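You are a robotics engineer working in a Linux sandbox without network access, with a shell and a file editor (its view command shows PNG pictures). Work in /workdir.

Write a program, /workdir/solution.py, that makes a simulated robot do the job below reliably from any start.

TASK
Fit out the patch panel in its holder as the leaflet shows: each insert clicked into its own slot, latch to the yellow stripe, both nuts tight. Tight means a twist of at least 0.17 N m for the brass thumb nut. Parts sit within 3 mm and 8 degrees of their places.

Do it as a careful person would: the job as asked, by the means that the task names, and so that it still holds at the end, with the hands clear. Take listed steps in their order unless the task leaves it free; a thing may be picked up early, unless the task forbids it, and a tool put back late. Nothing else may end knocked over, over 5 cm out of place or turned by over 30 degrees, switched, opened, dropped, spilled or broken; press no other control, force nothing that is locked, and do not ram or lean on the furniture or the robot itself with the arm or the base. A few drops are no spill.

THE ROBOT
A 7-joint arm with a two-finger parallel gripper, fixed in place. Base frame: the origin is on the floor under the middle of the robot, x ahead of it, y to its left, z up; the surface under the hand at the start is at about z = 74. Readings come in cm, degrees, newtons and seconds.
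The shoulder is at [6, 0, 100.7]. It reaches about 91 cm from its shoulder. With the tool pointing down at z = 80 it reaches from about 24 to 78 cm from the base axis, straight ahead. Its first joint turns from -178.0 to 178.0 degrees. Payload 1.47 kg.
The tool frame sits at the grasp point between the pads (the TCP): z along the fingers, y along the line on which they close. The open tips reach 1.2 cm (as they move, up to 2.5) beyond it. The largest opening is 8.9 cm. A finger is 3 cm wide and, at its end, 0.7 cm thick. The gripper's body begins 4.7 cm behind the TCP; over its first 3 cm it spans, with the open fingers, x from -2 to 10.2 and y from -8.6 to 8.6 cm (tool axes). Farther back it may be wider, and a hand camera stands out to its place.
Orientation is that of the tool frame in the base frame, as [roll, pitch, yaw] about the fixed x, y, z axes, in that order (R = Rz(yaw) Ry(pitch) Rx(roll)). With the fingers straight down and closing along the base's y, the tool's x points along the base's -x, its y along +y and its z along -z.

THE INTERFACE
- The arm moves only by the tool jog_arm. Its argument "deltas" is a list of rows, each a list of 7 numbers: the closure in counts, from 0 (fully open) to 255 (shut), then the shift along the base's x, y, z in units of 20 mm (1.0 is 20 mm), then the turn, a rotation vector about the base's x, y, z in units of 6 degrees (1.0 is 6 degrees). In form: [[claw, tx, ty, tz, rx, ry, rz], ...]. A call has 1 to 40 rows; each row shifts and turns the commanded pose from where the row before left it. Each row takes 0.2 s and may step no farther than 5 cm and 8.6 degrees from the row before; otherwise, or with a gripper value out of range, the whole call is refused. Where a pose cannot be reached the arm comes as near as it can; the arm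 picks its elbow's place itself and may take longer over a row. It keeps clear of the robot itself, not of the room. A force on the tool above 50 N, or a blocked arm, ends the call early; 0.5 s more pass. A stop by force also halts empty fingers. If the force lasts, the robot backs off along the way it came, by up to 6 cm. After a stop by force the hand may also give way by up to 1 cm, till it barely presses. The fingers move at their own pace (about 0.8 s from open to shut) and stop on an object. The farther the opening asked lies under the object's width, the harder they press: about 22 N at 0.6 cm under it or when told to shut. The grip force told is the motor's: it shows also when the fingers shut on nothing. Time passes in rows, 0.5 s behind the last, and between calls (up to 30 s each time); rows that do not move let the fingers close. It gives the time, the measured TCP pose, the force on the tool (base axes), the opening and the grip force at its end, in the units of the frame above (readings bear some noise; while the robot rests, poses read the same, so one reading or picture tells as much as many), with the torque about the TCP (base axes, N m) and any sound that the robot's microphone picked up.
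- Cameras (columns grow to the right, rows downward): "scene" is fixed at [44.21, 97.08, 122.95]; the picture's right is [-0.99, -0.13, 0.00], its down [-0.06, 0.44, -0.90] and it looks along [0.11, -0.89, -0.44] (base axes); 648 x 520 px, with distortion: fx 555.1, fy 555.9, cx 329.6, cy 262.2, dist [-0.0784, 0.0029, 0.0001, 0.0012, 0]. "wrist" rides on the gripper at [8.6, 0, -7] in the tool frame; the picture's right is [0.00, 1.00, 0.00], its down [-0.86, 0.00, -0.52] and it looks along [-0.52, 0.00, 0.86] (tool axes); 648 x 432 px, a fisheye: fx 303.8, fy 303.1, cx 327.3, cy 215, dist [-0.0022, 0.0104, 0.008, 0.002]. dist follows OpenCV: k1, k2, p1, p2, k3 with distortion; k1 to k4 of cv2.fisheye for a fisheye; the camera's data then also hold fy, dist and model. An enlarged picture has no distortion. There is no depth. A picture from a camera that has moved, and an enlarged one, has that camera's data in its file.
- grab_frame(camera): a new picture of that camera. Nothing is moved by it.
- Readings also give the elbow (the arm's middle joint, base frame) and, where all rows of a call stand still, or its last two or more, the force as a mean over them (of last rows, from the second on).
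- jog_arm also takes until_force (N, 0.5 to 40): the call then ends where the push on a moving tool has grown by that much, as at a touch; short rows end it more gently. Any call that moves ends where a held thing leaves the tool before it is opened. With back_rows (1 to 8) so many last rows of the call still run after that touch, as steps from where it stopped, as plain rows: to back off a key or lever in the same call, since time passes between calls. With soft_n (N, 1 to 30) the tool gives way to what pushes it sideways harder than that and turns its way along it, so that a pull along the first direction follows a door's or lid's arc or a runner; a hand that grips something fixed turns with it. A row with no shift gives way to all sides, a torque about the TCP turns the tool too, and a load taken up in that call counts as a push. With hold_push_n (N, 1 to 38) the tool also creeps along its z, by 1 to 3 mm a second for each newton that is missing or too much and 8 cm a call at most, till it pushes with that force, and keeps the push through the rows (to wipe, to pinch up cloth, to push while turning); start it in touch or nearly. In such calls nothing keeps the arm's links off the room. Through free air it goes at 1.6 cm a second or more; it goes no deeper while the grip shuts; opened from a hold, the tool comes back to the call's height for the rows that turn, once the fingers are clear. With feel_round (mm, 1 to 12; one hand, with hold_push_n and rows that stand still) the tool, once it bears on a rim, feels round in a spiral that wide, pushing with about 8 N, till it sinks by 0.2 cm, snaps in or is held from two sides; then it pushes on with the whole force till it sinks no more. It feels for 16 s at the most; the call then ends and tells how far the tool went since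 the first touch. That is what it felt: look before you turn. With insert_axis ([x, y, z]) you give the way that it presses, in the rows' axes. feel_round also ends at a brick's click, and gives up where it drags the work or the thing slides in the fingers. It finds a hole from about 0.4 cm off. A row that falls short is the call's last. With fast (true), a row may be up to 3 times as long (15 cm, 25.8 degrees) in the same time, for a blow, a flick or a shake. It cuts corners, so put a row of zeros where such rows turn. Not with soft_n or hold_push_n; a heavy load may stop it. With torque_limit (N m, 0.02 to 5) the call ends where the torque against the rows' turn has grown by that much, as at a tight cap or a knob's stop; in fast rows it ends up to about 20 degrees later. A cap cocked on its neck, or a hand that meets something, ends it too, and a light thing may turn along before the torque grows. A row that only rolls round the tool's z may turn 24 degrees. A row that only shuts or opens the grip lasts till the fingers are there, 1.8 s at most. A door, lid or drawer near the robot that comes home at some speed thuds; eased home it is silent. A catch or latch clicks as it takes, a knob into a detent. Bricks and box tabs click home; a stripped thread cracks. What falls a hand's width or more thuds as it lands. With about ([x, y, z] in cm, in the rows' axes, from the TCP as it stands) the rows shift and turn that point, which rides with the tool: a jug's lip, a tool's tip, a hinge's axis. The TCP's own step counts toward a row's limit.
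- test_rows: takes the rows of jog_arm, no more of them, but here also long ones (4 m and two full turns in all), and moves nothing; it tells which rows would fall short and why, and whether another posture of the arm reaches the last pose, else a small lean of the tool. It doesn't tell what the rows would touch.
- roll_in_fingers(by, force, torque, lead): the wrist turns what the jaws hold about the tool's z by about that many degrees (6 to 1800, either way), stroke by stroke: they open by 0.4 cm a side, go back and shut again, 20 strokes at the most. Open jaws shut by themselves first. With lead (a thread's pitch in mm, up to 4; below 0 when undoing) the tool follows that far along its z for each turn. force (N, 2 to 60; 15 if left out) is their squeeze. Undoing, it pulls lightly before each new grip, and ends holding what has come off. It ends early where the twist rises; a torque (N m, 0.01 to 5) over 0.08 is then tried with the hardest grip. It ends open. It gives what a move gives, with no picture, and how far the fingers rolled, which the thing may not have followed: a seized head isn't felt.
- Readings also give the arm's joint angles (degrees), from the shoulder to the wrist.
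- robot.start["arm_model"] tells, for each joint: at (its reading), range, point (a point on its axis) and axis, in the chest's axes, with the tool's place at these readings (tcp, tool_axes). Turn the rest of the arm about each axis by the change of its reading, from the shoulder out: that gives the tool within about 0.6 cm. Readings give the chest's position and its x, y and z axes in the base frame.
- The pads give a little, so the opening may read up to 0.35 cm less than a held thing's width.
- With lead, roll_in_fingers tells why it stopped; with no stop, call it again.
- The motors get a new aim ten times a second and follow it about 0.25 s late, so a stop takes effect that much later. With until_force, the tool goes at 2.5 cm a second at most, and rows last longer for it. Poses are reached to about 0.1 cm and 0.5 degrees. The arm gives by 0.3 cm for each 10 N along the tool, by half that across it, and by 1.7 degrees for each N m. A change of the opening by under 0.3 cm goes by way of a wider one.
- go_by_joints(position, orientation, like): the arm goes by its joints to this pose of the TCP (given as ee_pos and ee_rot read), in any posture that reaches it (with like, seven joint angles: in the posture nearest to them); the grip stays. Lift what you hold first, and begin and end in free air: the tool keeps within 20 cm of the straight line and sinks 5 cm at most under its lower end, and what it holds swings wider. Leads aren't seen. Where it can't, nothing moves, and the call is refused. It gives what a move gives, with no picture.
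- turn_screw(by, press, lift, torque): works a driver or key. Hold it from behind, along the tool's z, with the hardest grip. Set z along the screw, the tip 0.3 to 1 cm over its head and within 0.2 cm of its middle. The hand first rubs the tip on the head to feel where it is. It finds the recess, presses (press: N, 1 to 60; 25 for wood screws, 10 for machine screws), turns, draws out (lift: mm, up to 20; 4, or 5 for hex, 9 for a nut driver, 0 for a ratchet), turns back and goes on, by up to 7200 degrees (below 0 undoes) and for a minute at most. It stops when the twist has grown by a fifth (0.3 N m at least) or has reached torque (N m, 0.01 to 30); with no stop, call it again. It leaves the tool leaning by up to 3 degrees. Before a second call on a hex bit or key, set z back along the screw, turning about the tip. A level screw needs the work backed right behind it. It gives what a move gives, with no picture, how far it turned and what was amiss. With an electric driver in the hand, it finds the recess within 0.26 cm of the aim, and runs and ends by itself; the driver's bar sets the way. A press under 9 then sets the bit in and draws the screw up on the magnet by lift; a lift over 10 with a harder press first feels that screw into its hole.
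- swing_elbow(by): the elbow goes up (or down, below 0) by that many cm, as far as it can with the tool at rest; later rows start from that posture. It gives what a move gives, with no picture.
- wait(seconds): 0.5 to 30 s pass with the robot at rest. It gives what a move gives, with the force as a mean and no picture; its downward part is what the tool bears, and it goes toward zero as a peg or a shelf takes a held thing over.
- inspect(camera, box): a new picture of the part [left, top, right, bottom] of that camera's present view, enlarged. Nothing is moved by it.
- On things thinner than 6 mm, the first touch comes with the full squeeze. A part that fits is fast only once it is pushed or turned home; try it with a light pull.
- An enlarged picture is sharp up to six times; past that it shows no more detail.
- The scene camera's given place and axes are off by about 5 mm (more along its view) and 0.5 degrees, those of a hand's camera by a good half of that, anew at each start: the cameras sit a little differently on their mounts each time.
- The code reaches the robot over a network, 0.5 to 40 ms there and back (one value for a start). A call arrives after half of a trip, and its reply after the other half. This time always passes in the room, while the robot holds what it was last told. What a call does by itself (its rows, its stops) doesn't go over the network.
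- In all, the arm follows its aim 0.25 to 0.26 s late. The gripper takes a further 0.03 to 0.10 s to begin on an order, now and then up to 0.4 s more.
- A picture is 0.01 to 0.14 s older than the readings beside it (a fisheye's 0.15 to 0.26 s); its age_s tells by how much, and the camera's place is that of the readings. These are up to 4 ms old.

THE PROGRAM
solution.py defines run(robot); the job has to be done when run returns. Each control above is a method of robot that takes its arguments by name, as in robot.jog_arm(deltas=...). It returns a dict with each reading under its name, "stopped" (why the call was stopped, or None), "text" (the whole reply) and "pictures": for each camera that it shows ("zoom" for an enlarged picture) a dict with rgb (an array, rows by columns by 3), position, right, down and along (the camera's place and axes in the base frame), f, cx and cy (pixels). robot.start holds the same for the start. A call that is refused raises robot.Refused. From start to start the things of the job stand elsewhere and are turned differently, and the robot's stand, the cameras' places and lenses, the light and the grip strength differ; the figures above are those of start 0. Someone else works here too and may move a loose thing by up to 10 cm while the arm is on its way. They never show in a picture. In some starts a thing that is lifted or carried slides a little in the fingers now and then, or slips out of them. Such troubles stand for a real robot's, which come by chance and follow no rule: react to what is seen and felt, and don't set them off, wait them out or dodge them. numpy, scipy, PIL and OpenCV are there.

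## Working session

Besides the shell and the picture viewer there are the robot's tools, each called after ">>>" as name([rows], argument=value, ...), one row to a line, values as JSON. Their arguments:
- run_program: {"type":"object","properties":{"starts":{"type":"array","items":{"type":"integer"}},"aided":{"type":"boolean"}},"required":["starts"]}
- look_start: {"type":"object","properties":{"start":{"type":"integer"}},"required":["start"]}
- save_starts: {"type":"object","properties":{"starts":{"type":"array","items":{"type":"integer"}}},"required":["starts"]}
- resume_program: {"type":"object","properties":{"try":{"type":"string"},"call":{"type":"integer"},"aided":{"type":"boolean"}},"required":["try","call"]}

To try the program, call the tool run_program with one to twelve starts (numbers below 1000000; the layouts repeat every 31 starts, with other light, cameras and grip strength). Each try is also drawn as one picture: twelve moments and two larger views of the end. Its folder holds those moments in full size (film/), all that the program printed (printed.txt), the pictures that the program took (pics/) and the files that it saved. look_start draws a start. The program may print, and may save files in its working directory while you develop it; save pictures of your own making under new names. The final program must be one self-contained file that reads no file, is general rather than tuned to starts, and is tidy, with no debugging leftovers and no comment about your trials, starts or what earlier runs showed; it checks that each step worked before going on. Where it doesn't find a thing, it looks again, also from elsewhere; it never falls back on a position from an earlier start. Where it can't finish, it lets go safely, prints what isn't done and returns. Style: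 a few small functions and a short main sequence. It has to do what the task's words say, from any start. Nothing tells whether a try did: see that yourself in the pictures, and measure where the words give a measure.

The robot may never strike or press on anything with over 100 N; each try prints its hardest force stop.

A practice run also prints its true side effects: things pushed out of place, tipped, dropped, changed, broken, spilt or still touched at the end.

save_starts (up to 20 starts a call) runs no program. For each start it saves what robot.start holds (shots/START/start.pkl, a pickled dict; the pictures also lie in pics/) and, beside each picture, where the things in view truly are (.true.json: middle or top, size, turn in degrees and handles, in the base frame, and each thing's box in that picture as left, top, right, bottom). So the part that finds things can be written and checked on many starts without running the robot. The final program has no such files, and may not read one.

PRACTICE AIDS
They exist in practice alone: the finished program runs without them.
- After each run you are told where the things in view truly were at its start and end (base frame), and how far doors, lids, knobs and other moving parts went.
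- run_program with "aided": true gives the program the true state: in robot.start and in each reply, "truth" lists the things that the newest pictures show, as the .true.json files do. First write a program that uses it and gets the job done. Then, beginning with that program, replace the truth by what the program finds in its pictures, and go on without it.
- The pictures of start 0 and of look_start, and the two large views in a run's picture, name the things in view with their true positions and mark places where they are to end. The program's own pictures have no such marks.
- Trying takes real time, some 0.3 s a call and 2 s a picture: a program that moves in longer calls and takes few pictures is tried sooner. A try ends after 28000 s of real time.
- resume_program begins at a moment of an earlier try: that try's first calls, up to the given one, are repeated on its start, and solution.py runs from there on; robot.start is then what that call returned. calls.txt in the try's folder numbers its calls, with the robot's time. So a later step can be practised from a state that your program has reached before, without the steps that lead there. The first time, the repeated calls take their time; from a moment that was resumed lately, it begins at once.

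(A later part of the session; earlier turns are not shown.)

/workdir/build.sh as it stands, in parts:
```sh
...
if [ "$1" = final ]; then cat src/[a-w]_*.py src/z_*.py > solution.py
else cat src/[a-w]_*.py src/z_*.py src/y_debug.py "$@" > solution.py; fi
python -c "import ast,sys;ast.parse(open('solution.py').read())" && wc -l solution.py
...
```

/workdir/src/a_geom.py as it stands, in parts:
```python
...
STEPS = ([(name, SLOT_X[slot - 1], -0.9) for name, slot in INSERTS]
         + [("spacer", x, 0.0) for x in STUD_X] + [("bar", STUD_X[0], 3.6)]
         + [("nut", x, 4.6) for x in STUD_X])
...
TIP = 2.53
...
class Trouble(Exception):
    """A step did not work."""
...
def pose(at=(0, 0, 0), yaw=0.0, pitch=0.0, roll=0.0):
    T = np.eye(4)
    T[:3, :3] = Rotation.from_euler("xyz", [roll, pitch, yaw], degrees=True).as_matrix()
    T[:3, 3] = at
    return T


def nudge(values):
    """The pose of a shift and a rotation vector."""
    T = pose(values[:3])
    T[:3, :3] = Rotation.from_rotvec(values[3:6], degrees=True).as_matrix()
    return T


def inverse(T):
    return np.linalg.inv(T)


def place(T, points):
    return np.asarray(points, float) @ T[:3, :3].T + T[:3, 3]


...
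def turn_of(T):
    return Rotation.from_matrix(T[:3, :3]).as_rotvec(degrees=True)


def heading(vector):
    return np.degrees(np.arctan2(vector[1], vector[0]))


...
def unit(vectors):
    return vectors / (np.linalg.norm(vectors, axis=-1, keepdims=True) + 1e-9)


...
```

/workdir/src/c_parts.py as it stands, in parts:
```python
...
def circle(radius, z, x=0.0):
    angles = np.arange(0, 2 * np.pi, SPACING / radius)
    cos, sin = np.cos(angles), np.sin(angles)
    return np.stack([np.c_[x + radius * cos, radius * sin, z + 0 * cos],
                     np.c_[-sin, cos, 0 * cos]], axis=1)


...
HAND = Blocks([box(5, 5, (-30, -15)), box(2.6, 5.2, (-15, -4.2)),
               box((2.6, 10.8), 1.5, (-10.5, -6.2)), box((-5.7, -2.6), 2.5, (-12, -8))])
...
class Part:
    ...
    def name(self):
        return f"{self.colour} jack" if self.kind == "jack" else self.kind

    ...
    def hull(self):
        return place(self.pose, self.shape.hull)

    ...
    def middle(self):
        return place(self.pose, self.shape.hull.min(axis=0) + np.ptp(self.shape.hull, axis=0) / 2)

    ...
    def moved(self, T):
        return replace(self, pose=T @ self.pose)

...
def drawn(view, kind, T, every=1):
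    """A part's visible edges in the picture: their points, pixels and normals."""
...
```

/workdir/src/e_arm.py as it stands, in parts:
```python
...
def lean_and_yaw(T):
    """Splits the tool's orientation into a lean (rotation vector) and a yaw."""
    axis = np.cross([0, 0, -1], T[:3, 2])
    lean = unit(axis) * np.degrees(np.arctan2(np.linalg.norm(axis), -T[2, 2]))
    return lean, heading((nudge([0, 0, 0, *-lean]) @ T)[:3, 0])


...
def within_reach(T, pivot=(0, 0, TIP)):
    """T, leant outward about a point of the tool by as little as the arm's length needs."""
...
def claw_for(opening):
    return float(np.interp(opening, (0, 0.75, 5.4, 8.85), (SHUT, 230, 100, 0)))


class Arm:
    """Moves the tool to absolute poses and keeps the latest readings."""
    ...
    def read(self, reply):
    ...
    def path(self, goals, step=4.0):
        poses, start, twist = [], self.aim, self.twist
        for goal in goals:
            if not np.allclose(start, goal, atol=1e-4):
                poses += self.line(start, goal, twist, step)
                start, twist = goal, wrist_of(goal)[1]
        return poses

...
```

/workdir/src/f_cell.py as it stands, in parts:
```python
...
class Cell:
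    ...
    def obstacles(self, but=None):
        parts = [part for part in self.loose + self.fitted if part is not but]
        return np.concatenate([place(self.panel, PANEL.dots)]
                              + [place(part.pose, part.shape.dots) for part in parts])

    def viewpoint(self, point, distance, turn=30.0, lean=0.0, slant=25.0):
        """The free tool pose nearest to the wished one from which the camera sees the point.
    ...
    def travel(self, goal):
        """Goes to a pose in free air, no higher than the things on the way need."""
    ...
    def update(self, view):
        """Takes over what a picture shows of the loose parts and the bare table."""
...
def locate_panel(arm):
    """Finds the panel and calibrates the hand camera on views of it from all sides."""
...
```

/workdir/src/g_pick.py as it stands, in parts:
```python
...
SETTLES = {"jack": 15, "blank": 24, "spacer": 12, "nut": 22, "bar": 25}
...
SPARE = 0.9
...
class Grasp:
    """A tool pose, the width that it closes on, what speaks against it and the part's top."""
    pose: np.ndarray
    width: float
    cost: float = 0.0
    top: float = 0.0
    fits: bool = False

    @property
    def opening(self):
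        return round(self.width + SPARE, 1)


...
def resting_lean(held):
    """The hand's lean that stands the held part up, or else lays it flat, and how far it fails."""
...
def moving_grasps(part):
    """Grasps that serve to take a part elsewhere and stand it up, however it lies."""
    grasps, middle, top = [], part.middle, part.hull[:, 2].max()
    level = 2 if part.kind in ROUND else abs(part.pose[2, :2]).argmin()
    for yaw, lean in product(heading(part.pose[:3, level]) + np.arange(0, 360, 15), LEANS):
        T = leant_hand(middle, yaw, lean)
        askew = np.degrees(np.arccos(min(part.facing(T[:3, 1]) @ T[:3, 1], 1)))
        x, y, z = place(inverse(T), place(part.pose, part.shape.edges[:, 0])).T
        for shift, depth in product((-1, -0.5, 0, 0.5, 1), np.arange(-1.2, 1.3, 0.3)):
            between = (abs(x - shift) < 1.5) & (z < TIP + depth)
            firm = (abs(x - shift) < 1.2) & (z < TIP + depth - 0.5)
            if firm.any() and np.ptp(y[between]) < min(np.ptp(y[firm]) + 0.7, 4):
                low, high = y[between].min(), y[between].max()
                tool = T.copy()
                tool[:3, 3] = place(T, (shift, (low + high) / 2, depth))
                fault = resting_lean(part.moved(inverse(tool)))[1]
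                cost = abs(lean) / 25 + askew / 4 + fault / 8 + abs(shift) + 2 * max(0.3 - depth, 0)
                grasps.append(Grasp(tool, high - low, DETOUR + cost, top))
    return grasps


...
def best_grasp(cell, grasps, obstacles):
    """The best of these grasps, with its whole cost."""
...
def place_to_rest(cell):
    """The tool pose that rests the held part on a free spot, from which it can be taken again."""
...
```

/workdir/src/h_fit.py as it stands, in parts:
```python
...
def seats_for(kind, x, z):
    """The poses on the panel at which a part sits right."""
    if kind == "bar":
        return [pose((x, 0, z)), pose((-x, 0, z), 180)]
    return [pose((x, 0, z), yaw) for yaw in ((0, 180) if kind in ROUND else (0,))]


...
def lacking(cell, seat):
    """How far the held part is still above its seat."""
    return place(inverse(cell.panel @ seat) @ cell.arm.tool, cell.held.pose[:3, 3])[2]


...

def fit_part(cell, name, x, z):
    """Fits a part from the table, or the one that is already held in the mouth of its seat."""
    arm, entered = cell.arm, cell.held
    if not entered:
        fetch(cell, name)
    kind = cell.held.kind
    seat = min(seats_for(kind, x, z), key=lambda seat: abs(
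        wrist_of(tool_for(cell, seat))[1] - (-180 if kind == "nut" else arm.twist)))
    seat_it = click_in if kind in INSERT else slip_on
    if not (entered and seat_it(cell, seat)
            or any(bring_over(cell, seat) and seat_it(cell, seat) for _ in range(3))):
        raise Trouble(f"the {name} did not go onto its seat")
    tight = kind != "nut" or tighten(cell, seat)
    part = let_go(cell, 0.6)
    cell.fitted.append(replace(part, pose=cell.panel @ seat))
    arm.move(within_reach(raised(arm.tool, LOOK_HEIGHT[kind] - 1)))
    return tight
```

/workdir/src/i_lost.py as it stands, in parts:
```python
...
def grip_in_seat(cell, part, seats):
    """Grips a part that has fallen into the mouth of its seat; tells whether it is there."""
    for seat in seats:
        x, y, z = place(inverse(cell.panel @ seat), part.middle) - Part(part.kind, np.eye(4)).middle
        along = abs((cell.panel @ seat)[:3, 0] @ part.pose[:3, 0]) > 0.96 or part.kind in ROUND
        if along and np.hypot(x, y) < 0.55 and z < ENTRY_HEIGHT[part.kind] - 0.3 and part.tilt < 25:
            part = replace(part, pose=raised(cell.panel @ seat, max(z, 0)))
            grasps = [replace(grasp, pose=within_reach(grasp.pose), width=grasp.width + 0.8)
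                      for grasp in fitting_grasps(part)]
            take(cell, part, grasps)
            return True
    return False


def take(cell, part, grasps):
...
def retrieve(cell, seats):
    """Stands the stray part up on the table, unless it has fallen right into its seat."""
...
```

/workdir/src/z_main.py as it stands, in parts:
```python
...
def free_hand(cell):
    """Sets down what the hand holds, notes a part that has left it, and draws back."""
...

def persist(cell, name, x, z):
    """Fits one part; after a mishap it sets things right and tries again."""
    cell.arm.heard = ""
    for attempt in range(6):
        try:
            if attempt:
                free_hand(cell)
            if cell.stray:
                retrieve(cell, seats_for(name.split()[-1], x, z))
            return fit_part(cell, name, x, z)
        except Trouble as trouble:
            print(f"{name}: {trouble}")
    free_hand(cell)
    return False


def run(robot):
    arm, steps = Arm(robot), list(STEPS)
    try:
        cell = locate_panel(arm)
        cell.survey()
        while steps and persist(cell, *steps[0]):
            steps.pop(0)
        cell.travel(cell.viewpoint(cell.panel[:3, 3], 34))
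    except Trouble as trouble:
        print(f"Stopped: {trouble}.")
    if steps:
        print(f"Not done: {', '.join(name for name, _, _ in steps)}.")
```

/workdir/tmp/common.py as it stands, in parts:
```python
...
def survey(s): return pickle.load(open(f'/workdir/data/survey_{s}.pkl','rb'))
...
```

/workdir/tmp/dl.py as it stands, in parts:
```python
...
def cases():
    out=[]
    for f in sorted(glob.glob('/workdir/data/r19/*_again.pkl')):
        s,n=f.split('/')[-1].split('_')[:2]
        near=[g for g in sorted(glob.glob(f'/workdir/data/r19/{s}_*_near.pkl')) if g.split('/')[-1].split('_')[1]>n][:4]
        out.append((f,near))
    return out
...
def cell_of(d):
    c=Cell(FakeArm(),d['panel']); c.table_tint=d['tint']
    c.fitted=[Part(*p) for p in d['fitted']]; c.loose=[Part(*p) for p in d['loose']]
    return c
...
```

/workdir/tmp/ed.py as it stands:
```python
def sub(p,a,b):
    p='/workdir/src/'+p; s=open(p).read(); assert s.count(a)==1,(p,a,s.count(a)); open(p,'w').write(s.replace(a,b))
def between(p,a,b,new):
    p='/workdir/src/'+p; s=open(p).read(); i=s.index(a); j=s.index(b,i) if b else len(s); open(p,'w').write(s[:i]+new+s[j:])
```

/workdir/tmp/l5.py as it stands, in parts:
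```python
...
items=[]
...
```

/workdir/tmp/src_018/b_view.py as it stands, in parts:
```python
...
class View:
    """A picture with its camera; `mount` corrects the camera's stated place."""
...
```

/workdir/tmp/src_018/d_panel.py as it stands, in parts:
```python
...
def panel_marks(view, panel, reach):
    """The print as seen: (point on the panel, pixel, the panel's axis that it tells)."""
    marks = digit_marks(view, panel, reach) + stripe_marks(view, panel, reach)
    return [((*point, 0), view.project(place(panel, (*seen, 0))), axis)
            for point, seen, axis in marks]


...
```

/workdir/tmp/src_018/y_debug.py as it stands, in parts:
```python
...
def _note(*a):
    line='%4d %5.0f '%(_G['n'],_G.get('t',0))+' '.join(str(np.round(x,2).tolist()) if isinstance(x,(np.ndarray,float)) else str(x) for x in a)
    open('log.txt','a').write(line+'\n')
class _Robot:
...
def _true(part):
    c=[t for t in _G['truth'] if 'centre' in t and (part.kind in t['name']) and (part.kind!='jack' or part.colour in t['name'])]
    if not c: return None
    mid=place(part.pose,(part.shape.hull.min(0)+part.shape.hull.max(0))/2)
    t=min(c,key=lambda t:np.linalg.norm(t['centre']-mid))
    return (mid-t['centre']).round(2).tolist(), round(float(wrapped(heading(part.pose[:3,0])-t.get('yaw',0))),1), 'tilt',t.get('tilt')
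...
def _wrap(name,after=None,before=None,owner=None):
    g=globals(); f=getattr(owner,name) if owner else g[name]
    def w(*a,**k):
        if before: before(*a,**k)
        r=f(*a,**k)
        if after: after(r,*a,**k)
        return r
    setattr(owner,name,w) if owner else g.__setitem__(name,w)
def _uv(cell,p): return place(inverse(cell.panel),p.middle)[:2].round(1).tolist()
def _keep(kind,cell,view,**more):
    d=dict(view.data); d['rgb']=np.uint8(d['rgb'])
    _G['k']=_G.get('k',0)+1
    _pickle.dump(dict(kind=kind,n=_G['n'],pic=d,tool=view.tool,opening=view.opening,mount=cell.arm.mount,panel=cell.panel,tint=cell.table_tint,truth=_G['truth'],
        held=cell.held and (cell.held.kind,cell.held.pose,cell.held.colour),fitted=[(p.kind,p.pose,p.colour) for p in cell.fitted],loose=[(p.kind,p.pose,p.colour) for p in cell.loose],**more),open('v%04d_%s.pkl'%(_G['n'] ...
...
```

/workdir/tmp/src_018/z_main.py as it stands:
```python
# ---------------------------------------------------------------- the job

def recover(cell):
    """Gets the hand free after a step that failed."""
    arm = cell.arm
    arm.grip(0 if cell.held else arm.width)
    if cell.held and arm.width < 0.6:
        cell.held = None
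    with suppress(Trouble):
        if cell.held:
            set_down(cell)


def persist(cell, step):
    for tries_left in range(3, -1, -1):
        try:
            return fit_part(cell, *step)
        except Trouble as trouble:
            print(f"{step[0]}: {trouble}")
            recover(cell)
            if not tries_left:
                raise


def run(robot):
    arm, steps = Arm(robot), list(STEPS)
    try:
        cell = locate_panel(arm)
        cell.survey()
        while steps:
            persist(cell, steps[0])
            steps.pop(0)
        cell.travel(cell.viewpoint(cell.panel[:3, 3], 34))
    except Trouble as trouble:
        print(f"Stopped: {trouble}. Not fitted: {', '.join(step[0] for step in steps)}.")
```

```bash
cd /workdir; cat tmp/x_drop.py; cat tmp/dl.py; cat tmp/common.py; cat tmp/ed.py; cat src/x_data.py
```

```text
# ---- experiment: release parts in mid-carry and photograph them
_rng=np.random.default_rng()
_follow=Arm.follow
def _dropping(self,path,rest=0,**o):
    c=_G.get('cell'); path=list(path)
    if c and c.held and _G.get('drop') and not o and len(path)>3:
        _G['drop']=False
        full=path+[path[-1]]*rest
        k=int(_rng.integers(2,len(full))) if _rng.random()<.6 else int(_rng.integers(max(len(path)-6,2),len(full)))
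        k=min(k,36); full=(full+[full[-1]]*3)[:k+3]; rows=[]
        for i,T in enumerate(full):
            rows.append([claw_for(self.width+1.6) if i>=k-1 else self.claw,*(T[:3,3]-self.aim[:3,3])/2,*turn_of(T@inverse(self.aim))/6]); self.aim=T
        self.read(self.robot.jog_arm(deltas=np.array(rows).tolist()))
        if self.reply['stopped']: self.aim=self.tool
        _note('DROPPED',c.held.name,'row',k,'of',len(path))
        raise _Dropped()
    return _follow(self,path,rest,**o)
class _Dropped(Exception): pass
Arm.follow=_dropping
def _run(robot):
    arm=Arm(robot); cell=locate_panel(arm); cell.survey()
    late=_rng.random()<.5
    for step in STEPS:
        kind=step[0].split()[-1]
        _G['drop']=_rng.random()<{'jack':.4,'blank':.85,'spacer':0 if late else .9,'bar':0 if late else 1,'nut':1}[kind]
        try: fit_part(cell,*step)
        except _Dropped:
            held=cell.held; where=held.moved(arm.tool); cell.held=None; arm.follow([],rest=8)
            arm.move(within_reach(raised(arm.tool,4))); arm.grip(0)
            ts=[t for t in _G['truth'] if 'centre' in t and held.kind in t['name'] and (held.kind!='jack' or held.colour in t['name'])]
            known=[p for p in cell.loose+cell.fitted if p.kind==held.kind]
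            if not ts: _note('NO TRUTH'); continue
            t=max(ts,key=lambda t:min([np.linalg.norm(p.middle-t['centre']) for p in known]+[30]))
            at=np.array(t['centre']); _note('LANDED',t,place(inverse(cell.panel),at),'from',at-where.middle)
            if at[2]<73: continue
            if kind=='bar': at=at+place(pose(yaw=t['yaw']),(11,0,0))
            try:
                for k,ref in sorted(enumerate(cell.first_views),key=lambda r:np.linalg.norm(r[1].subject[0]-at))[:1]:
                    cell.travel(ref.tool); _keep('again',cell,arm.zoom(*ref.subject),ref=k,name=held.name,t=t,where=where.middle)
                aim=np.r_[at[:2]+_rng.normal(0,.3,2),cell.table+2]
                for turn in (30,110,180,-100):
                    _keep('near',cell,cell.picture(aim,13,22,turn=turn,slant=35),name=held.name,t=t,aim=aim)
            except Trouble as e: _note('TROUBLE',e)
            p=Part(held.kind,pose(yaw=t['yaw'],pitch=90*round(t['tilt']/90)*(kind!='bar')),held.colour); p=p.moved(pose(np.array(t['centre'])-p.middle)); cell.fitted.append(p)
        except Trouble as e:
            _note('TROUBLE',e); _G['drop']=False
            try: recover(cell)
            except Trouble: pass
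            if cell.held: return
exec(open('/workdir/tmp/v.py').read())
def cases():
    out=[]
    for f in sorted(glob.glob('/workdir/data/r19/*_again.pkl')):
        s,n=f.split('/')[-1].split('_')[:2]
        near=[g for g in sorted(glob.glob(f'/workdir/data/r19/{s}_*_near.pkl')) if g.split('/')[-1].split('_')[1]>n][:4]
        out.append((f,near))
    return out
class FakeArm: pass
def cell_of(d):
    c=Cell(FakeArm(),d['panel']); c.table_tint=d['tint']
    c.fitted=[Part(*p) for p in d['fitted']]; c.loose=[Part(*p) for p in d['loose']]
    return c
def masked(c,v):
    things=[place(v.tool,corners(b)) for b in hand_shape(v.opening).boxes[3:]]+[p.hull for p in c.fitted+c.loose]
    return things
import sys,glob,pickle,json,time; sys.path.insert(0,'/workdir')
exec(''.join(open(f).read() for f in sorted(glob.glob('/workdir/src/[a-w]_*.py'))))
TR=pickle.load(open('/workdir/tmp/truth.pkl','rb'))
def survey(s): return pickle.load(open(f'/workdir/data/survey_{s}.pkl','rb'))
STARTS=sorted(int(f.split('_')[-1][:-4]) for f in glob.glob('/workdir/data/survey_*.pkl'))
def sub(p,a,b):
    p='/workdir/src/'+p; s=open(p).read(); assert s.count(a)==1,(p,a,s.count(a)); open(p,'w').write(s.replace(a,b))
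def between(p,a,b,new):
    p='/workdir/src/'+p; s=open(p).read(); i=s.index(a); j=s.index(b,i) if b else len(s); open(p,'w').write(s[:i]+new+s[j:])
CAMERA = np.array([8.6, 0, -7.0])
HAND = np.array([(x, y, z) for x in (-2, 2) for y in (-5.2, 5.2) for z in (2.5,)] + [(x, y, z) for x in (-2, 2) for y in (-8.6, 8.6) for z in (-4.7,)]
                + [(10.2, y, z) for y in (-2.5, 2.5) for z in (-4.7, -10)])
import time, pickle
def run(robot):
    t0=time.time()
    arm = Arm(robot)
    def s(t): r=arm.reply; (t,r['time_s'],round(time.time()-t0),r['ee_pos'],r['ee_rot'],r['joint angles'],np.round(wrist_of(arm.tool),1))
    under = arm.tool[:3, 3] * (1, 1, 0) + (0, 0, TABLE_ABOUT + PANEL_HEIGHT)
    panel, score = spot_panel(arm.lens, under + 15 * unit((under - SHOULDER) * (1, 1, 0)), 60)
    ('spot', np.round(panel[:3, 3], 1), heading(panel[:3, 0]), score)
    T = viewpoint(panel[:3, 3], 34, panel)
    arm.raise_elbow(T); s('elbow'); arm.follow([], rest=4); s('rest')
    view = arm.zoom(panel[:3, 3], 36)
    panel, score = spot_panel(view, panel[:3, 3], 20)
    ('spot', np.round(panel[:3, 3], 1), heading(panel[:3, 0]), score)
    views = [view]
    for u, d, turn, lean, slant, span in ((-5, 19, 40, 0, 30, 14), (-5, 22, 100, 25, 25, 14), (0, 24, 180, 25, 30, 24), (5, 22, -100, 25, 25, 14), (5, 19, -80, 0, 30, 14), (0, 30, -30, 0, 20, 24)):
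        p = place(panel, (u, 0, 0))
        arm.move(viewpoint(p, d, panel, turn, lean, slant), rest=4); s('cal')
        views.append(arm.zoom(p, span))
    arm.mount, panel = calibrate(views, panel)
    print('mount', np.round(arm.mount[:3, 3], 3), np.round(turn_of(arm.mount), 3), np.round(panel[:3, 3], 3), heading(panel[:3, 0]), [len(panel_marks(v, panel, .1)) for v in views])
    tiles=[]
    for u, v in ((-24, 3), (-24, -21), (0, -21), (0, 3), (24, 3), (24, -21)):
        p = place(panel, (u, v, -PANEL_HEIGHT))
        arm.move(viewpoint(p, 38, panel, turn=-30, slant=20), rest=4); s('tile')
        tiles.append(arm.zoom(p, 31))
    p = place(panel, (0, 21, 11))
    arm.move(viewpoint(p, 38, panel, turn=-25, lean=30, slant=25), rest=4); s('leaflet')
    leaf=arm.zoom(place(panel, (-9, 20, 9)), 26)
    pickle.dump(dict(mount=arm.mount, panel=panel, views=[v.data for v in views], tiles=[v.data for v in tiles], leaf=leaf.data), open('data.pkl', 'wb'))
    arm.grip(0); arm.follow([], rest=5); print('grip', arm.reply['gripper_force'])
```

```bash
cd /workdir && cat tmp/v.py && cat tmp/l5.py && cat tmp/d3.py && ls data/r19 | wc -l && ls runs | tail -3
```

```text
exec(open('/workdir/tmp/common.py').read())
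def load(f):
    d=pickle.load(open(f,'rb')); v=View(d['pic'],d['mount']); v.tool,v.opening=d['tool'],d['opening']; d['view']=v; return d
def sheet(images,out,cols=4,size=400):
    images=[cv2.resize(np.uint8(np.clip(i,0,255)),(size,size),interpolation=cv2.INTER_AREA) for i in images]
    images+=[images[0]*0]*(-len(images)%cols)
    cv2.imwrite(out,np.vstack([np.hstack(images[i:i+cols]) for i in range(0,len(images),cols)])[...,::-1])
def true_parts(d):
    out=[]
    for t in d['truth']:
        k=[v for n,v in {'jack':'jack','blank':'blank','spacer':'spacer','nut':'nut','cable bar':'bar'}.items() if n in t['name']]
        if not k or 'centre' not in t: continue
        k=k[0]; T=pose((*t['centre'][:2],t['foot_top_z'][0]),t['yaw'])
        if k in('jack','blank'): T=T@pose((0,-.085,0))
        if k=='bar': T=T@pose((-11.3,0,0))
        p=Part(k,T,t['name'].split()[0] if k=='jack' else ''); p.tilt=t.get('tilt'); out.append(p)
    return out
exec(open('/workdir/tmp/v.py').read())
items=[]
for f in sorted(glob.glob('data/r1[58]/*look.pkl')):
    d=load(f); v=d['view']; c=v.ground(np.divide(v.rgb.shape[1::-1],2),75.5)
    if v.scale(c)<45: continue
    ps=[p for p in true_parts(d) if np.linalg.norm(p.middle-c)<1.5 and not p.tilt]
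    if not ps: continue
    p=ps[0]; F=Finder(v,d['panel'][2,3]-2.2,d['tint']); q=F.explain(v.project(p.middle))
    if q is None or q.name!=p.name: print(f,p.name,'MISSED',q and q.name); continue
    right=q.pose if (inverse(q.pose)@p.pose)[0,0]>0 else q.pose@pose(yaw=180)
    items.append(dict(f=f,kind=p.kind,name=p.name,T=right,ok=right is q.pose,sure=q.sure,match=q.match,eye=unit(place(inverse(right),v.eye))))
pickle.dump(items,open('tmp/close2.pkl','wb'))
for k in ('jack','blank','spacer','nut'):
    s=[i for i in items if i['kind']==k]; print(k,len(s),np.percentile([i['match'] for i in s],[0,5,50,100]).round(2))
    if k in INSERT:
        s=[i for i in s if abs(i['eye'][1])<.08]; print('  aligned',len(s),'unsure',sum(not i['sure'] for i in s),'wrong',sum(not i['ok'] for i in s),'wrong+sure',sum(i['sure'] and not i['ok'] for i in s))
exec(open('/workdir/tmp/dl.py').read())
if __name__=='__main__':
  C=cases(); res={}
  for i in (range(int(sys.argv[1]),len(C),2) if len(sys.argv)==2 else map(int,sys.argv[1:])):
    f,near=C[i]; ds=[load(g) for g in near]; d=ds[0]; c=cell_of(d); t=d['t']; kind=d['name'].split()[-1]
    at=np.array(t['centre'])
    if kind=='bar': continue
    rng=np.random.default_rng(i); spot=at+rng.uniform(-.6,.6,3)
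    t0=time.time()
    pics=[]
    for e in ds:
        v=e['view']; things=[place(v.tool,corners(b)) for b in hand_shape(v.opening).boxes[3:]]+[p.hull for p in c.fitted+c.loose if p.kind!='bar' or kind!='nut']
        pics.append(Edges(v,spot,np.any([silhouette(v,p,3) for p in things],axis=0)))
    fits=fit_freely(c,pics,kind,[spot])
    if not fits: print(i,d['name'],'none'); continue
    b=max(fits,key=lambda p:p.weight)
    print(i,d['name'],'tilt',t['tilt'],'->',round(b.tilt),'err',(b.middle-at).round(2),'w %.0f m %.2f'%(b.weight,b.match),b.matches.round(2),'sunk %.2f'%b.sunk,'rank',fits.index(b),'other %.0f'%max([p.weight for p in fits if p.pose[:3,2]@b.pose[:3,2]<.9]+[0]),'t %.0f'%(time.time()-t0),flush=True)
    res[i]=b.pose
  pickle.dump(res,open(f'tmp/free{sys.argv[1]}.pkl','wb'))
808
020_start1
020_start2
020_start3
```

```bash
cd /workdir && cat > tmp/e1.py <<'EOF'
exec(open('tmp/ed.py').read())
sub('g_pick.py','''    fits: bool = False

    @property
    def opening(self):
        return round(self.width + SPARE, 1)''','''    fits: bool = False
    spare: float = SPARE

    @property
    def opening(self):
        return round(self.width + self.spare, 1)''')
sub('i_lost.py','''            grasps = [replace(grasp, pose=within_reach(grasp.pose), width=grasp.width + 0.8)
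                      for grasp in fitting_grasps(part)]
            take(cell, part, grasps)''','''            take(cell, part, [replace(grasp, pose=within_reach(grasp.pose), spare=spare,
                                      cost=-spare)
                              for grasp in fitting_grasps(part) for spare in (SPARE, 2 * SPARE)])''')
sub('h_fit.py','''def fit_part(cell, name, x, z):
    """Fits a part from the table, or the one that is already held in the mouth of its seat."""''','''def fit_part(cell, name, x, z):
    """Fits a part from the table, or the one held in the mouth of its seat; False if loose."""''')
between('z_main.py','def persist',None,'''def persist(cell, name, x, z):
    """Fits one part; after a mishap it sets things right and tries again."""
    cell.arm.heard = ""
    for _ in range(6):
        try:
            if cell.stray:
                retrieve(cell, seats_for(name.split()[-1], x, z))
            return fit_part(cell, name, x, z)
        except Trouble as trouble:
            print(f"{name}: {trouble}")
        with suppress(Trouble):
            free_hand(cell)
    raise Trouble(f"the {name} could not be fitted")


def run(robot):
    arm, undone = Arm(robot), list(STEPS)
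    try:
        cell = locate_panel(arm)
        cell.survey()
        for step in STEPS:
            if persist(cell, *step):
                undone.remove(step)
        cell.travel(cell.viewpoint(cell.panel[:3, 3], 34))
    except (Trouble, robot.Refused) as trouble:
        print(f"Stopped: {trouble}.")
    if undone:
        print(f"Not done: {', '.join(name for name, _, _ in undone)}.")
''')
EOF
python tmp/e1.py
cat > tmp/v.py <<'EOF'
exec(open('/workdir/tmp/common.py').read())
def load(f):
    d=pickle.load(open(f,'rb')); v=View(d['pic'],d['mount']); v.tool,v.opening=d['tool'],d['opening']; d['view']=v; return d
def sheet(images,out,cols=4,size=400):
    images=[cv2.resize(np.uint8(np.clip(i,0,255)),(size,size),interpolation=cv2.INTER_AREA) for i in images]
    images+=[images[0]*0]*(-len(images)%cols)
    cv2.imwrite(out,np.vstack([np.hstack(images[i:i+cols]) for i in range(0,len(images),cols)])[...,::-1])
def true_parts(d):
    out=[]
    for t in d['truth']:
        k=[v for n,v in {'jack':'jack','blank':'blank','spacer':'spacer','nut':'nut','cable bar':'bar'}.items() if n in t['name']]
        if not k or 'centre' not in t: continue
        k=k[0]; T=pose((*t['centre'][:2],t['foot_top_z'][0]),t['yaw'])
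        if k in('jack','blank'): T=T@pose((0,-.085,0))
        if k=='bar': T=T@pose((-11.3,0,0))
        p=Part(k,T,t['name'].split()[0] if k=='jack' else ''); p.tipped=t.get('tilt'); p.centre=np.array(t['centre']); out.append(p)
    return out
def overlay(v,parts,col=(255,0,255)):
    im=v.rgb.copy()
    for p in parts:
        for q in drawn(v,p.kind,p.pose)[1]: cv2.circle(im,np.int32(q).tolist(),1,col,-1)
    return im
EOF
sed -i 's/not p.tilt\]/not p.tipped]/' tmp/l5.py
ls data/r15 data/r18 data/r19 | sed 's/.*_//' | sort | uniq -c
sed -i "s#data/r1\[58\]/#data/r1[589]/#" tmp/l5.py
(OMP_NUM_THREADS=1 nohup python tmp/l5.py > tmp/l5.out 2>&1 &)
cat > tmp/g1.py <<'EOF'
exec(open('/workdir/tmp/dl.py').read())
C=cases(); d=load(C[0][0]); c=cell_of(d); c.arm.tool=d['tool']; c.arm.width=2.0
spot=place(c.panel,(5,-12,-2.2)); c.loose=[p for p in c.loose if np.linalg.norm(p.middle-spot)>6]
for kind,pitch,roll in (('jack',90,0),('jack',0,90),('jack',0,-95),('jack',180,0),('blank',100,0),('blank',0,110),('blank',180,0),('spacer',90,0),('nut',180,0),('nut',40,0),('nut',90,0),('bar',0,90)):
    p=Part(kind,pose(yaw=20)@pose(pitch=pitch,roll=roll)); p=p.moved(pose(spot-(*p.middle[:2],p.hull[:,2].min())))
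    s=f'{kind} {pitch} {roll}:'
    for it in range(5):
        t0=time.time(); G=moving_grasps(p); t1=time.time(); g=best_grasp(c,G,c.obstacles()); t2=time.time()
        if g.cost==np.inf: s+=' INF'; break
        c.held=p.moved(inverse(g.pose)); c.arm.width=round(g.width,1); c.arm.tool=g.pose
        r=place_to_rest(c); t3=time.time()
        if r.cost==np.inf: s+=' NOREST'; break
        p=c.held.moved(r.pose)
        s+=' | n%d c%.1f w%.1f lean %.0f->%.0f rest %.1f tilt %.0f (%.0f,%.0f,%.0f s)'%(len(G),g.cost,g.width,np.linalg.norm(lean_and_yaw(g.pose)[0]),np.linalg.norm(lean_and_yaw(r.pose)[0]),r.cost,p.tilt,t1-t0,t2-t1,t3-t2)
        if p.tilt<SETTLES[kind]: break
        # falls flat
        ax=unit(np.cross(p.pose[:3,2],(0,0,1))); want=180 if p.tilt>(150 if kind!='nut' else 100) else 90
        p=p.moved(nudge([*p.middle,*(ax*(p.tilt-want))])@pose(-p.middle)); p=p.moved(pose((0,0,c.table-p.hull[:,2].min())))
    print(s,flush=True)
EOF
OMP_NUM_THREADS=1 timeout 550 python tmp/g1.py
```

```text
      2 
     76 again.pkl
      1 data/r15:
      1 data/r18:
      1 data/r19:
    278 held.pkl
    734 look.pkl
    304 near.pkl
     12 ref0.pkl
     12 ref1.pkl
     12 ref2.pkl
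     12 ref3.pkl
     12 ref4.pkl
     12 ref5.pkl
jack 90 0: | n12580 c11.8 w2.3 lean 18->60 rest 1.0 tilt 12 (5,0,16 s)
jack 0 90: | n12660 c10.2 w1.7 lean 24->60 rest 0.7 tilt 6 (5,0,17 s)
jack 0 -95: | n13621 c10.9 w1.7 lean 30->60 rest 0.6 tilt 5 (5,0,15 s)
jack 180 0: | n16318 c22.7 w2.7 lean 36->54 rest 0.6 tilt 90 (6,0,15 s) | n9804 c13.0 w2.7 lean 42->36 rest 0.9 tilt 12 (5,0,15 s)
blank 100 0: | n11688 c13.5 w2.3 lean 18->60 rest 1.0 tilt 22 (5,0,8 s)
blank 0 110: | n11718 c12.8 w1.7 lean 30->60 rest 0.7 tilt 20 (5,0,8 s)
blank 180 0: | n14120 c22.8 w1.7 lean 30->60 rest 0.6 tilt 90 (6,0,6 s) | n12310 c10.5 w1.7 lean 30->60 rest 0.7 tilt 0 (5,0,8 s)
spacer 90 0: | n8740 c12.3 w1.4 lean 18->60 rest 1.1 tilt 12 (4,0,8 s)
nut 180 0: | n9240 c24.2 w2.4 lean 6->60 rest 1.1 tilt 114 (4,0,5 s) | n9240 c24.3 w2.4 lean 6->60 rest 1.4 tilt 114 (4,0,5 s) | n9240 c24.2 w2.4 lean 6->60 rest 1.4 tilt 114 (4,0,5 s) | n9240 c24.2 w2.4 lean 6->60 rest 1.4 tilt 114 (4,0,4 s) | n9240 c24.2 w2.4 lean 6->60 rest 1.4 tilt 114 (4,0,5 s)
nut 40 0: | n10666 c9.3 w2.4 lean 0->42 rest 0.9 tilt 2 (5,0,9 s)
nut 90 0: | n12293 c11.7 w2.4 lean 12->60 rest 1.0 tilt 18 (5,0,9 s)
bar 0 90: | n5152 c20.5 w1.0 lean 0->36 rest 1.0 tilt 90 (3,0,3 s) | n5679 c20.7 w1.0 lean 0->36 rest 0.7 tilt 90 (3,0,4 s) | n13509 c14.8 w3.2 lean 24->60 rest 1.1 tilt 6 (6,0,3 s)
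```

```bash
cd /workdir && cat tmp/l5.out; cat > tmp/g2.py <<'EOF'
exec(open('/workdir/tmp/dl.py').read())
C=cases(); d=load(C[0][0]); c=cell_of(d); c.arm.tool=d['tool']; c.arm.width=2.0
spot=place(c.panel,(5,-12,-2.2)); c.loose=[p for p in c.loose if np.linalg.norm(p.middle-spot)>6]
for kind,pitch,roll in (('jack',90,0),('jack',0,90),('blank',100,0),('spacer',90,0),('nut',180,0),('nut',90,0)):
    p=Part(kind,pose(yaw=20)@pose(pitch=pitch,roll=roll)); p=p.moved(pose(spot-(*p.middle[:2],p.hull[:,2].min())))
    G=moving_grasps(p); print(kind,pitch,roll)
    by={}
    for g in G:
        l,f=resting_lean(p.moved(inverse(g.pose))); by.setdefault(int(round(f/6)*6),[]).append(g)
    for f in sorted(by)[:6]:
        g=best_grasp(c,by[f],c.obstacles())
        if g.cost<np.inf:
            h=p.moved(inverse(g.pose)); print('   fault',f,'cost %.1f'%g.cost,'lean %.0f'%np.linalg.norm(lean_and_yaw(g.pose)[0]),'->',resting_lean(h)[0],'middle in tool',(h.middle-(0,0,TIP)).round(1),'w %.1f'%g.width)
        else: print('   fault',f,'inf',len(by[f]))
EOF
OMP_NUM_THREADS=1 timeout 550 python tmp/g2.py
```

```text
jack 90 0
   fault 0 inf 114
   fault 6 cost 15.3 lean 24 -> 60 middle in tool [ 0.  -0.1  0.9] w 2.1
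   fault 12 cost 11.8 lean 18 -> 60 middle in tool [-0.  0. -0.] w 2.3
   fault 102 cost 20.9 lean 0 -> -30 middle in tool [-0.   0.  -0.3] w 3.3
   fault 108 cost 22.5 lean 6 -> 0 middle in tool [-0.  -0.  -0.6] w 2.3
   fault 114 cost 27.8 lean 0 -> 48 middle in tool [-0.5  0.  -0.9] w 3.7
jack 0 90
   fault 0 cost 10.9 lean 54 -> -36 middle in tool [-0.5  0.  -0.3] w 1.7
   fault 6 cost 11.2 lean 24 -> 60 middle in tool [-0.   0.  -0.3] w 1.7
   fault 12 cost 11.7 lean 18 -> 60 middle in tool [ 0.   0.  -0.3] w 1.7
   fault 102 cost 20.9 lean 0 -> 0 middle in tool [-0.   0.  -0.3] w 1.7
   fault 108 cost 22.3 lean 6 -> 0 middle in tool [-0.5  0.  -0.9] w 1.7
   fault 114 inf 1188
blank 100 0
   fault 6 inf 22
   fault 12 inf 22
   fault 18 cost 17.6 lean 30 -> 60 middle in tool [ 0.  -0.1  0.3] w 2.1
   fault 24 cost 13.6 lean 18 -> 60 middle in tool [-0.  -0.   0.3] w 2.3
   fault 102 cost 21.7 lean 0 -> 12 middle in tool [ 0.  -0.  -0.3] w 2.3
   fault 108 cost 22.7 lean 0 -> 0 middle in tool [ 0.  -0.  -0.6] w 2.3
spacer 90 0
   fault 0 inf 101
   fault 6 inf 43
   fault 12 cost 12.9 lean 18 -> 60 middle in tool [-0.5  0.   0.3] w 1.4
   fault 102 cost 22.5 lean 0 -> 0 middle in tool [ 1.   0.  -0.3] w 1.4
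   fault 108 cost 33.8 lean 42 -> 36 middle in tool [ 0.  -0.9  0.6] w 1.2
   fault 114 inf 1150
nut 180 0
   fault 102 inf 804
   fault 108 cost 25.5 lean 60 -> -24 middle in tool [-1. -0. -0.] w 2.4
   fault 114 cost 25.6 lean 60 -> -18 middle in tool [-1.   0.  -0.3] w 2.4
   fault 120 cost 25.5 lean 36 -> -36 middle in tool [-0.5 -0.   0. ] w 2.4
   fault 126 cost 24.4 lean 6 -> 60 middle in tool [-0.5 -0.  -0.3] w 2.4
   fault 132 cost 24.9 lean 0 -> 60 middle in tool [-0.5 -0.  -0.3] w 2.4
nut 90 0
   fault 0 inf 15
   fault 6 inf 15
   fault 12 cost 12.8 lean 18 -> 60 middle in tool [-1. -0.  0.] w 2.4
   fault 18 cost 12.7 lean 12 -> 60 middle in tool [-1.  -0.  -0.3] w 2.4
   fault 102 cost 21.5 lean 0 -> 0 middle in tool [ 0.  -0.  -0.3] w 2.4
   fault 108 cost 22.5 lean 6 -> 0 middle in tool [ 0.  -0.  -0.9] w 2.4
```

```bash
cd /workdir && grep -h -B1 -A3 "left the tool" runs/018*/calls.log | cut -c1-260 | grep -v "^ *held" | head -24; cat tmp/l5.out
```

```text
56 118.7 jog_arm rows=1 {} pos=[69.69, 44.01, 77.22] rot=[179.9, -21.0, 60.6] F=[-0.01, 0.03, 0.13] Tz=[0.01, -0.03, -0.01] w=1.71 J7=-52.4  
57 123.8 jog_arm rows=19 {} pos=[52.09, 40.74, 82.92] rot=[-179.9, -18.8, 19.4] F=[-0.6, 2.3, -1.0] Tz=[-0.19, -0.05, -0.04] w=0.0 J7=-11.1  stopped in row 13: the held thing left the tool; the commanded pose is now the measured one
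      time_s: 123.8 | ee_pos: [52.09, 40.74, 82.92] | ee_rot: [-179.9, -18.8, 19.4] | ft_force: [-0.6, 2.3, -1.0] | ft_torque: [-0.19, -0.05, -0.04] | width: 0.0 | gripper_force: 17.5 | joint angles: [-82.1, -51.6, 116.0, 105.8, 58.7, 41.5, -11.1] | elbow: [7.
58 124.5 jog_arm rows=1 {} pos=[52.22, 40.67, 82.92] rot=[-180.0, -18.8, 19.4] F=[0.14, -0.17, -0.02] Tz=[-0.01, 0.01, 0.03] w=0.0 J7=-11.1  
--
195 431.6 jog_arm rows=1 {} pos=[55.77, 33.02, 78.01] rot=[179.9, 0.1, -69.5] F=[0.17, 0.04, 0.17] Tz=[-0.01, -0.03, 0.0] w=1.2 J7=109.1  
196 435.9 jog_arm rows=27 {} pos=[64.77, 15.28, 83.6] rot=[179.7, 0.0, 52.7] F=[-0.4, -0.3, 0.4] Tz=[0.09, 0.06, 0.01] w=0.0 J7=-23.7  stopped in row 19: the held thing left the tool; the commanded pose is now the measured one
      time_s: 435.9 | ee_pos: [64.77, 15.28, 83.6] | ee_rot: [179.7, 0.0, 52.7] | ft_force: [-0.4, -0.3, 0.4] | ft_torque: [0.09, 0.06, 0.01] | width: 0.0 | gripper_force: 22.1 | joint angles: [-10.9, 38.7, 32.5, 91.0, -23.9, 57.2, -23.7] | elbow: [27.87, -1.1
197 436.6 jog_arm rows=1 {} pos=[64.72, 15.3, 83.59] rot=[179.8, 0.0, 52.6] F=[-0.18, -0.32, -0.29] Tz=[0.04, -0.01, 0.05] w=0.0 J7=-23.6  
--
55 124.2 jog_arm rows=1 {} pos=[43.03, 7.67, 78.02] rot=[-179.9, 0.0, -25.4] F=[0.12, 0.17, -0.13] Tz=[0.0, 0.01, -0.01] w=2.25 J7=-0.9  
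56 129.0 jog_arm rows=21 {} pos=[62.51, 22.34, 83.33] rot=[179.8, 0.1, 90.2] F=[0.07, -0.17, -0.22] Tz=[0.01, -0.05, 0.0] w=0.0 J7=-88.4  stopped in row 21: the held thing left the tool; the commanded pose is now the measured one
      time_s: 129.0 | ee_pos: [62.51, 22.34, 83.33] | ee_rot: [179.8, 0.1, 90.2] | ft_force: [-0.5, 0.7, 0.4] | mean force: [0.07, -0.17, -0.22] | ft_torque: [0.01, -0.05, 0.0] | width: 0.0 | gripper_force: 16.8 | joint angles: [-124.4, -43.8, 135.4, 90.1, 33.
57 129.7 jog_arm rows=1 {} pos=[62.51, 22.34, 83.33] rot=[179.8, 0.1, 90.2] F=[-0.03, 0.07, -0.34] Tz=[0.03, 0.06, 0.04] w=0.0 J7=-88.4  
--
242 464.4 jog_arm rows=1 {} pos=[35.09, 11.92, 76.84] rot=[179.6, -0.1, 79.3] F=[0.27, 0.01, 0.08] Tz=[0.02, 0.05, 0.02] w=2.35 J7=-78.4  
243 466.4 jog_arm rows=17 {} pos=[43.24, 18.48, 86.42] rot=[-179.8, 0.1, 82.8] F=[-2.4, 3.3, 0.7] Tz=[-0.2, -0.19, 0.03] w=0.0 J7=-70.6  stopped in row 8: the held thing left the tool; the commanded pose is now the measured one
      time_s: 466.4 | ee_pos: [43.24, 18.48, 86.42] | ee_rot: [-179.8, 0.1, 82.8] | ft_force: [-2.4, 3.3, 0.7] | ft_torque: [-0.2, -0.19, 0.03] | width: 0.0 | gripper_force: 20.9 | joint angles: [-59.2, -13.5, 84.6, 136.3, 18.6, 46.8, -70.6] | elbow: [6.93, 7.
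244 467.2 jog_arm rows=1 {} pos=[43.26, 18.14, 86.34] rot=[-179.6, 0.4, 82.5] F=[-0.13, 0.16, 0.11] Tz=[-0.01, 0.02, -0.02] w=0.0 J7=-70.6  
```

```bash
cd /workdir && cat > tmp/e2.py <<'EOF'
exec(open('tmp/ed.py').read())
sub('z_main.py','''    for _ in range(6):
        try:
            if cell.stray:''','''    for attempt in range(6):
        try:
            if attempt:
                free_hand(cell)
            if cell.stray:''')
sub('z_main.py','''        with suppress(Trouble):
            free_hand(cell)
    raise''','''    free_hand(cell)
    raise''')
sub('g_pick.py','fault / 8','fault / 4')
between('y_debug.py',"def _keep(",None,'''def _pic(view):
    d=dict(view.data); d['rgb']=np.uint8(d['rgb']); return dict(pic=d,tool=view.tool,opening=view.opening,subject=view.subject)
def _keep(kind,cell,view,**more):
    _G['k']=_G.get('k',0)+1
    t=lambda p:p and (p.kind,p.pose,p.colour)
    _pickle.dump(dict(kind=kind,n=_G['n'],**_pic(view),mount=cell.arm.mount,panel=cell.panel,tint=cell.table_tint,truth=_G['truth'],stray=t(cell.stray),
        held=t(cell.held),fitted=list(map(t,cell.fitted)),loose=list(map(t,cell.loose)),first=list(map(t,cell.first_parts)),**more),open('v%04d_%03d_%s.pkl'%(_G['n'],_G['k'],kind),'wb'))
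def _uvz(cell,x): return place(inverse(cell.panel),x).round(1).tolist()
def _zoomed(view,*a): _G['pics']=_G['pics'][-3:]+[view]
_wrap('zoom',_zoomed,owner=Arm)
_wrap('locate_panel',lambda c,arm:(_G.update(cell=c),_note('panel',c.panel[:3,3],float(heading(c.panel[:3,0])),'mount',arm.mount[:3,3],turn_of(arm.mount))))
_wrap('update',lambda r,c,v:_note('  sees',[(p.name,_uv(c,p),round(float(p.match),2),int(p.sure)) for p in r]),lambda c,v:_keep('look',c,v),owner=Cell)
_wrap('look_closely',lambda r,c,p,g:_note(' close look',p.name,'cost %.1f'%g.cost,'fits' if g.fits else 'moves',r and (r.middle-p.middle).round(2).tolist(),r and _true(r)))
_wrap('close_on',lambda r,c,p,g:_note(' holds',p.name,c.arm.width,'of',float(g.width),c.held.pose[:3,3],'twist',c.arm.twist))
_wrap('set_down',lambda r,c:_note(' set down',_uvz(c,r.middle),'tilt',float(r.tilt),_true(r)))
_wrap('place_to_rest',lambda r,c:_note('  rest cost',float(r.cost),'lean',lean_and_yaw(r.pose)[0]))
_wrap('follow_panel',lambda r,v,p:_note(' panel moved',(inverse(p)@r)[:3,3],float(heading((inverse(p)@r)[:3,0])),len(panel_marks(v,r,.15))))
_wrap('bring_over',lambda r,c,s:_note(' over',r,place(inverse(c.panel@s)@c.arm.tool,c.held.pose[:3,3])))
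_wrap('press',lambda r,c,s,*a,**k:_note('  press',a,bool(r),place(inverse(c.panel@s)@c.arm.tool,c.held.pose[:3,3]),c.arm.force,c.arm.heard))
_wrap('feel_for',lambda r,c:_note('  FELT',c.arm.force,c.arm.heard))
_wrap('tighten',lambda r,c,s:_note(' tight',r,float(lacking(c,s))))
_wrap('fit_part',None,lambda c,*s:_note('STEP',s[0],float(s[1])))
_wrap('free_hand',None,lambda c:_note('FREE HAND',c.held and c.held.name,c.arm.width))
_wrap('fit_freely',lambda r,c,pics,kind,spots,guesses:([_keep('near',c,e.view,spots=spots,guesses=guesses,result=r.pose) for e in pics],
    _note('  FREE FIT',_uvz(c,r.middle),'tilt %.0f match %.2f weight %.0f'%(r.tilt,r.match,r.weight),len(pics),'views',len(spots),'spots')))
_wrap('examine',lambda r,c,spots,seats:_note(' EXAMINED',_uvz(c,spots[0]),r and r.name,r and _true(r)))
_wrap('changes',lambda r,c,b:(_keep('again',c,_G['pics'][-1],before=_pic(b)),_note(' CHANGES',_uvz(c,b.subject[0]),[_uvz(c,s[0])[:2] for s in r])))
_wrap('best_grasp',lambda r,*a:_G.update(grasp=r))
_wrap('take',lambda r,c,p,g:_note(' TOOK cost',float(_G['grasp'].cost),'lean',lean_and_yaw(_G['grasp'].pose)[0]))
Trouble.__init__=lambda s,*a:_note('TROUBLE',*a)
_run=run
def run(robot):
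    try: _run(_Robot(robot))
    finally: print('calls',_G['n'],'sim',_G.get('t'),'real',round(_time.time()-_G['t0']))
''')
EOF
python tmp/e2.py
sed -i 's/>4500 or _G\[.n.\]>1100/>6000 or _G["n"]>1500/' src/y_debug.py
cat > tmp/x_drop.py <<'EOF'

# ---- practice only: let a carried part go, then shut the empty fingers, so that the recovery runs
_rng=np.random.default_rng()
_follow=Arm.follow
def _dropping(self,path,rest=0,**o):
    c=_G.get('cell'); path=list(path)
    if c and c.held and _G.get('drop') and not o and len(path)>3:
        _G['drop']=False
        full=path+[path[-1]]*rest
        k=int(_rng.integers(2,len(full))) if _rng.random()<.8 else int(_rng.integers(max(len(path)-6,2),len(full)))
        k=min(k,36); full=(full+[full[-1]]*3)[:k+3]; rows=[]
        for i,T in enumerate(full):
            rows.append([claw_for(self.width+1.6) if i>=k-1 else self.claw,*(T[:3,3]-self.aim[:3,3])/2,*turn_of(T@inverse(self.aim))/6]); self.aim=T
        self.read(self.robot.jog_arm(deltas=np.array(rows).tolist()))
        if self.reply['stopped']: self.aim=self.tool
        _note('DROPPED',c.held.name,'row',k,'of',len(path))
        _follow(self,[],rest=5)
        _note('STILL HELD',self.width)
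    return _follow(self,path,rest,**o)
Arm.follow=_dropping
_wrap('persist',None,lambda c,name,*a:_G.update(drop=_rng.random()<_ODDS[name.split()[-1]]))
_ODDS={'jack':.25,'blank':.4,'spacer':.4,'bar':.4,'nut':.4}
EOF
./build.sh tmp/x_drop.py; cat tmp/l5.out; pgrep -f l5.py
```

```text
1656 solution.py
7694
```

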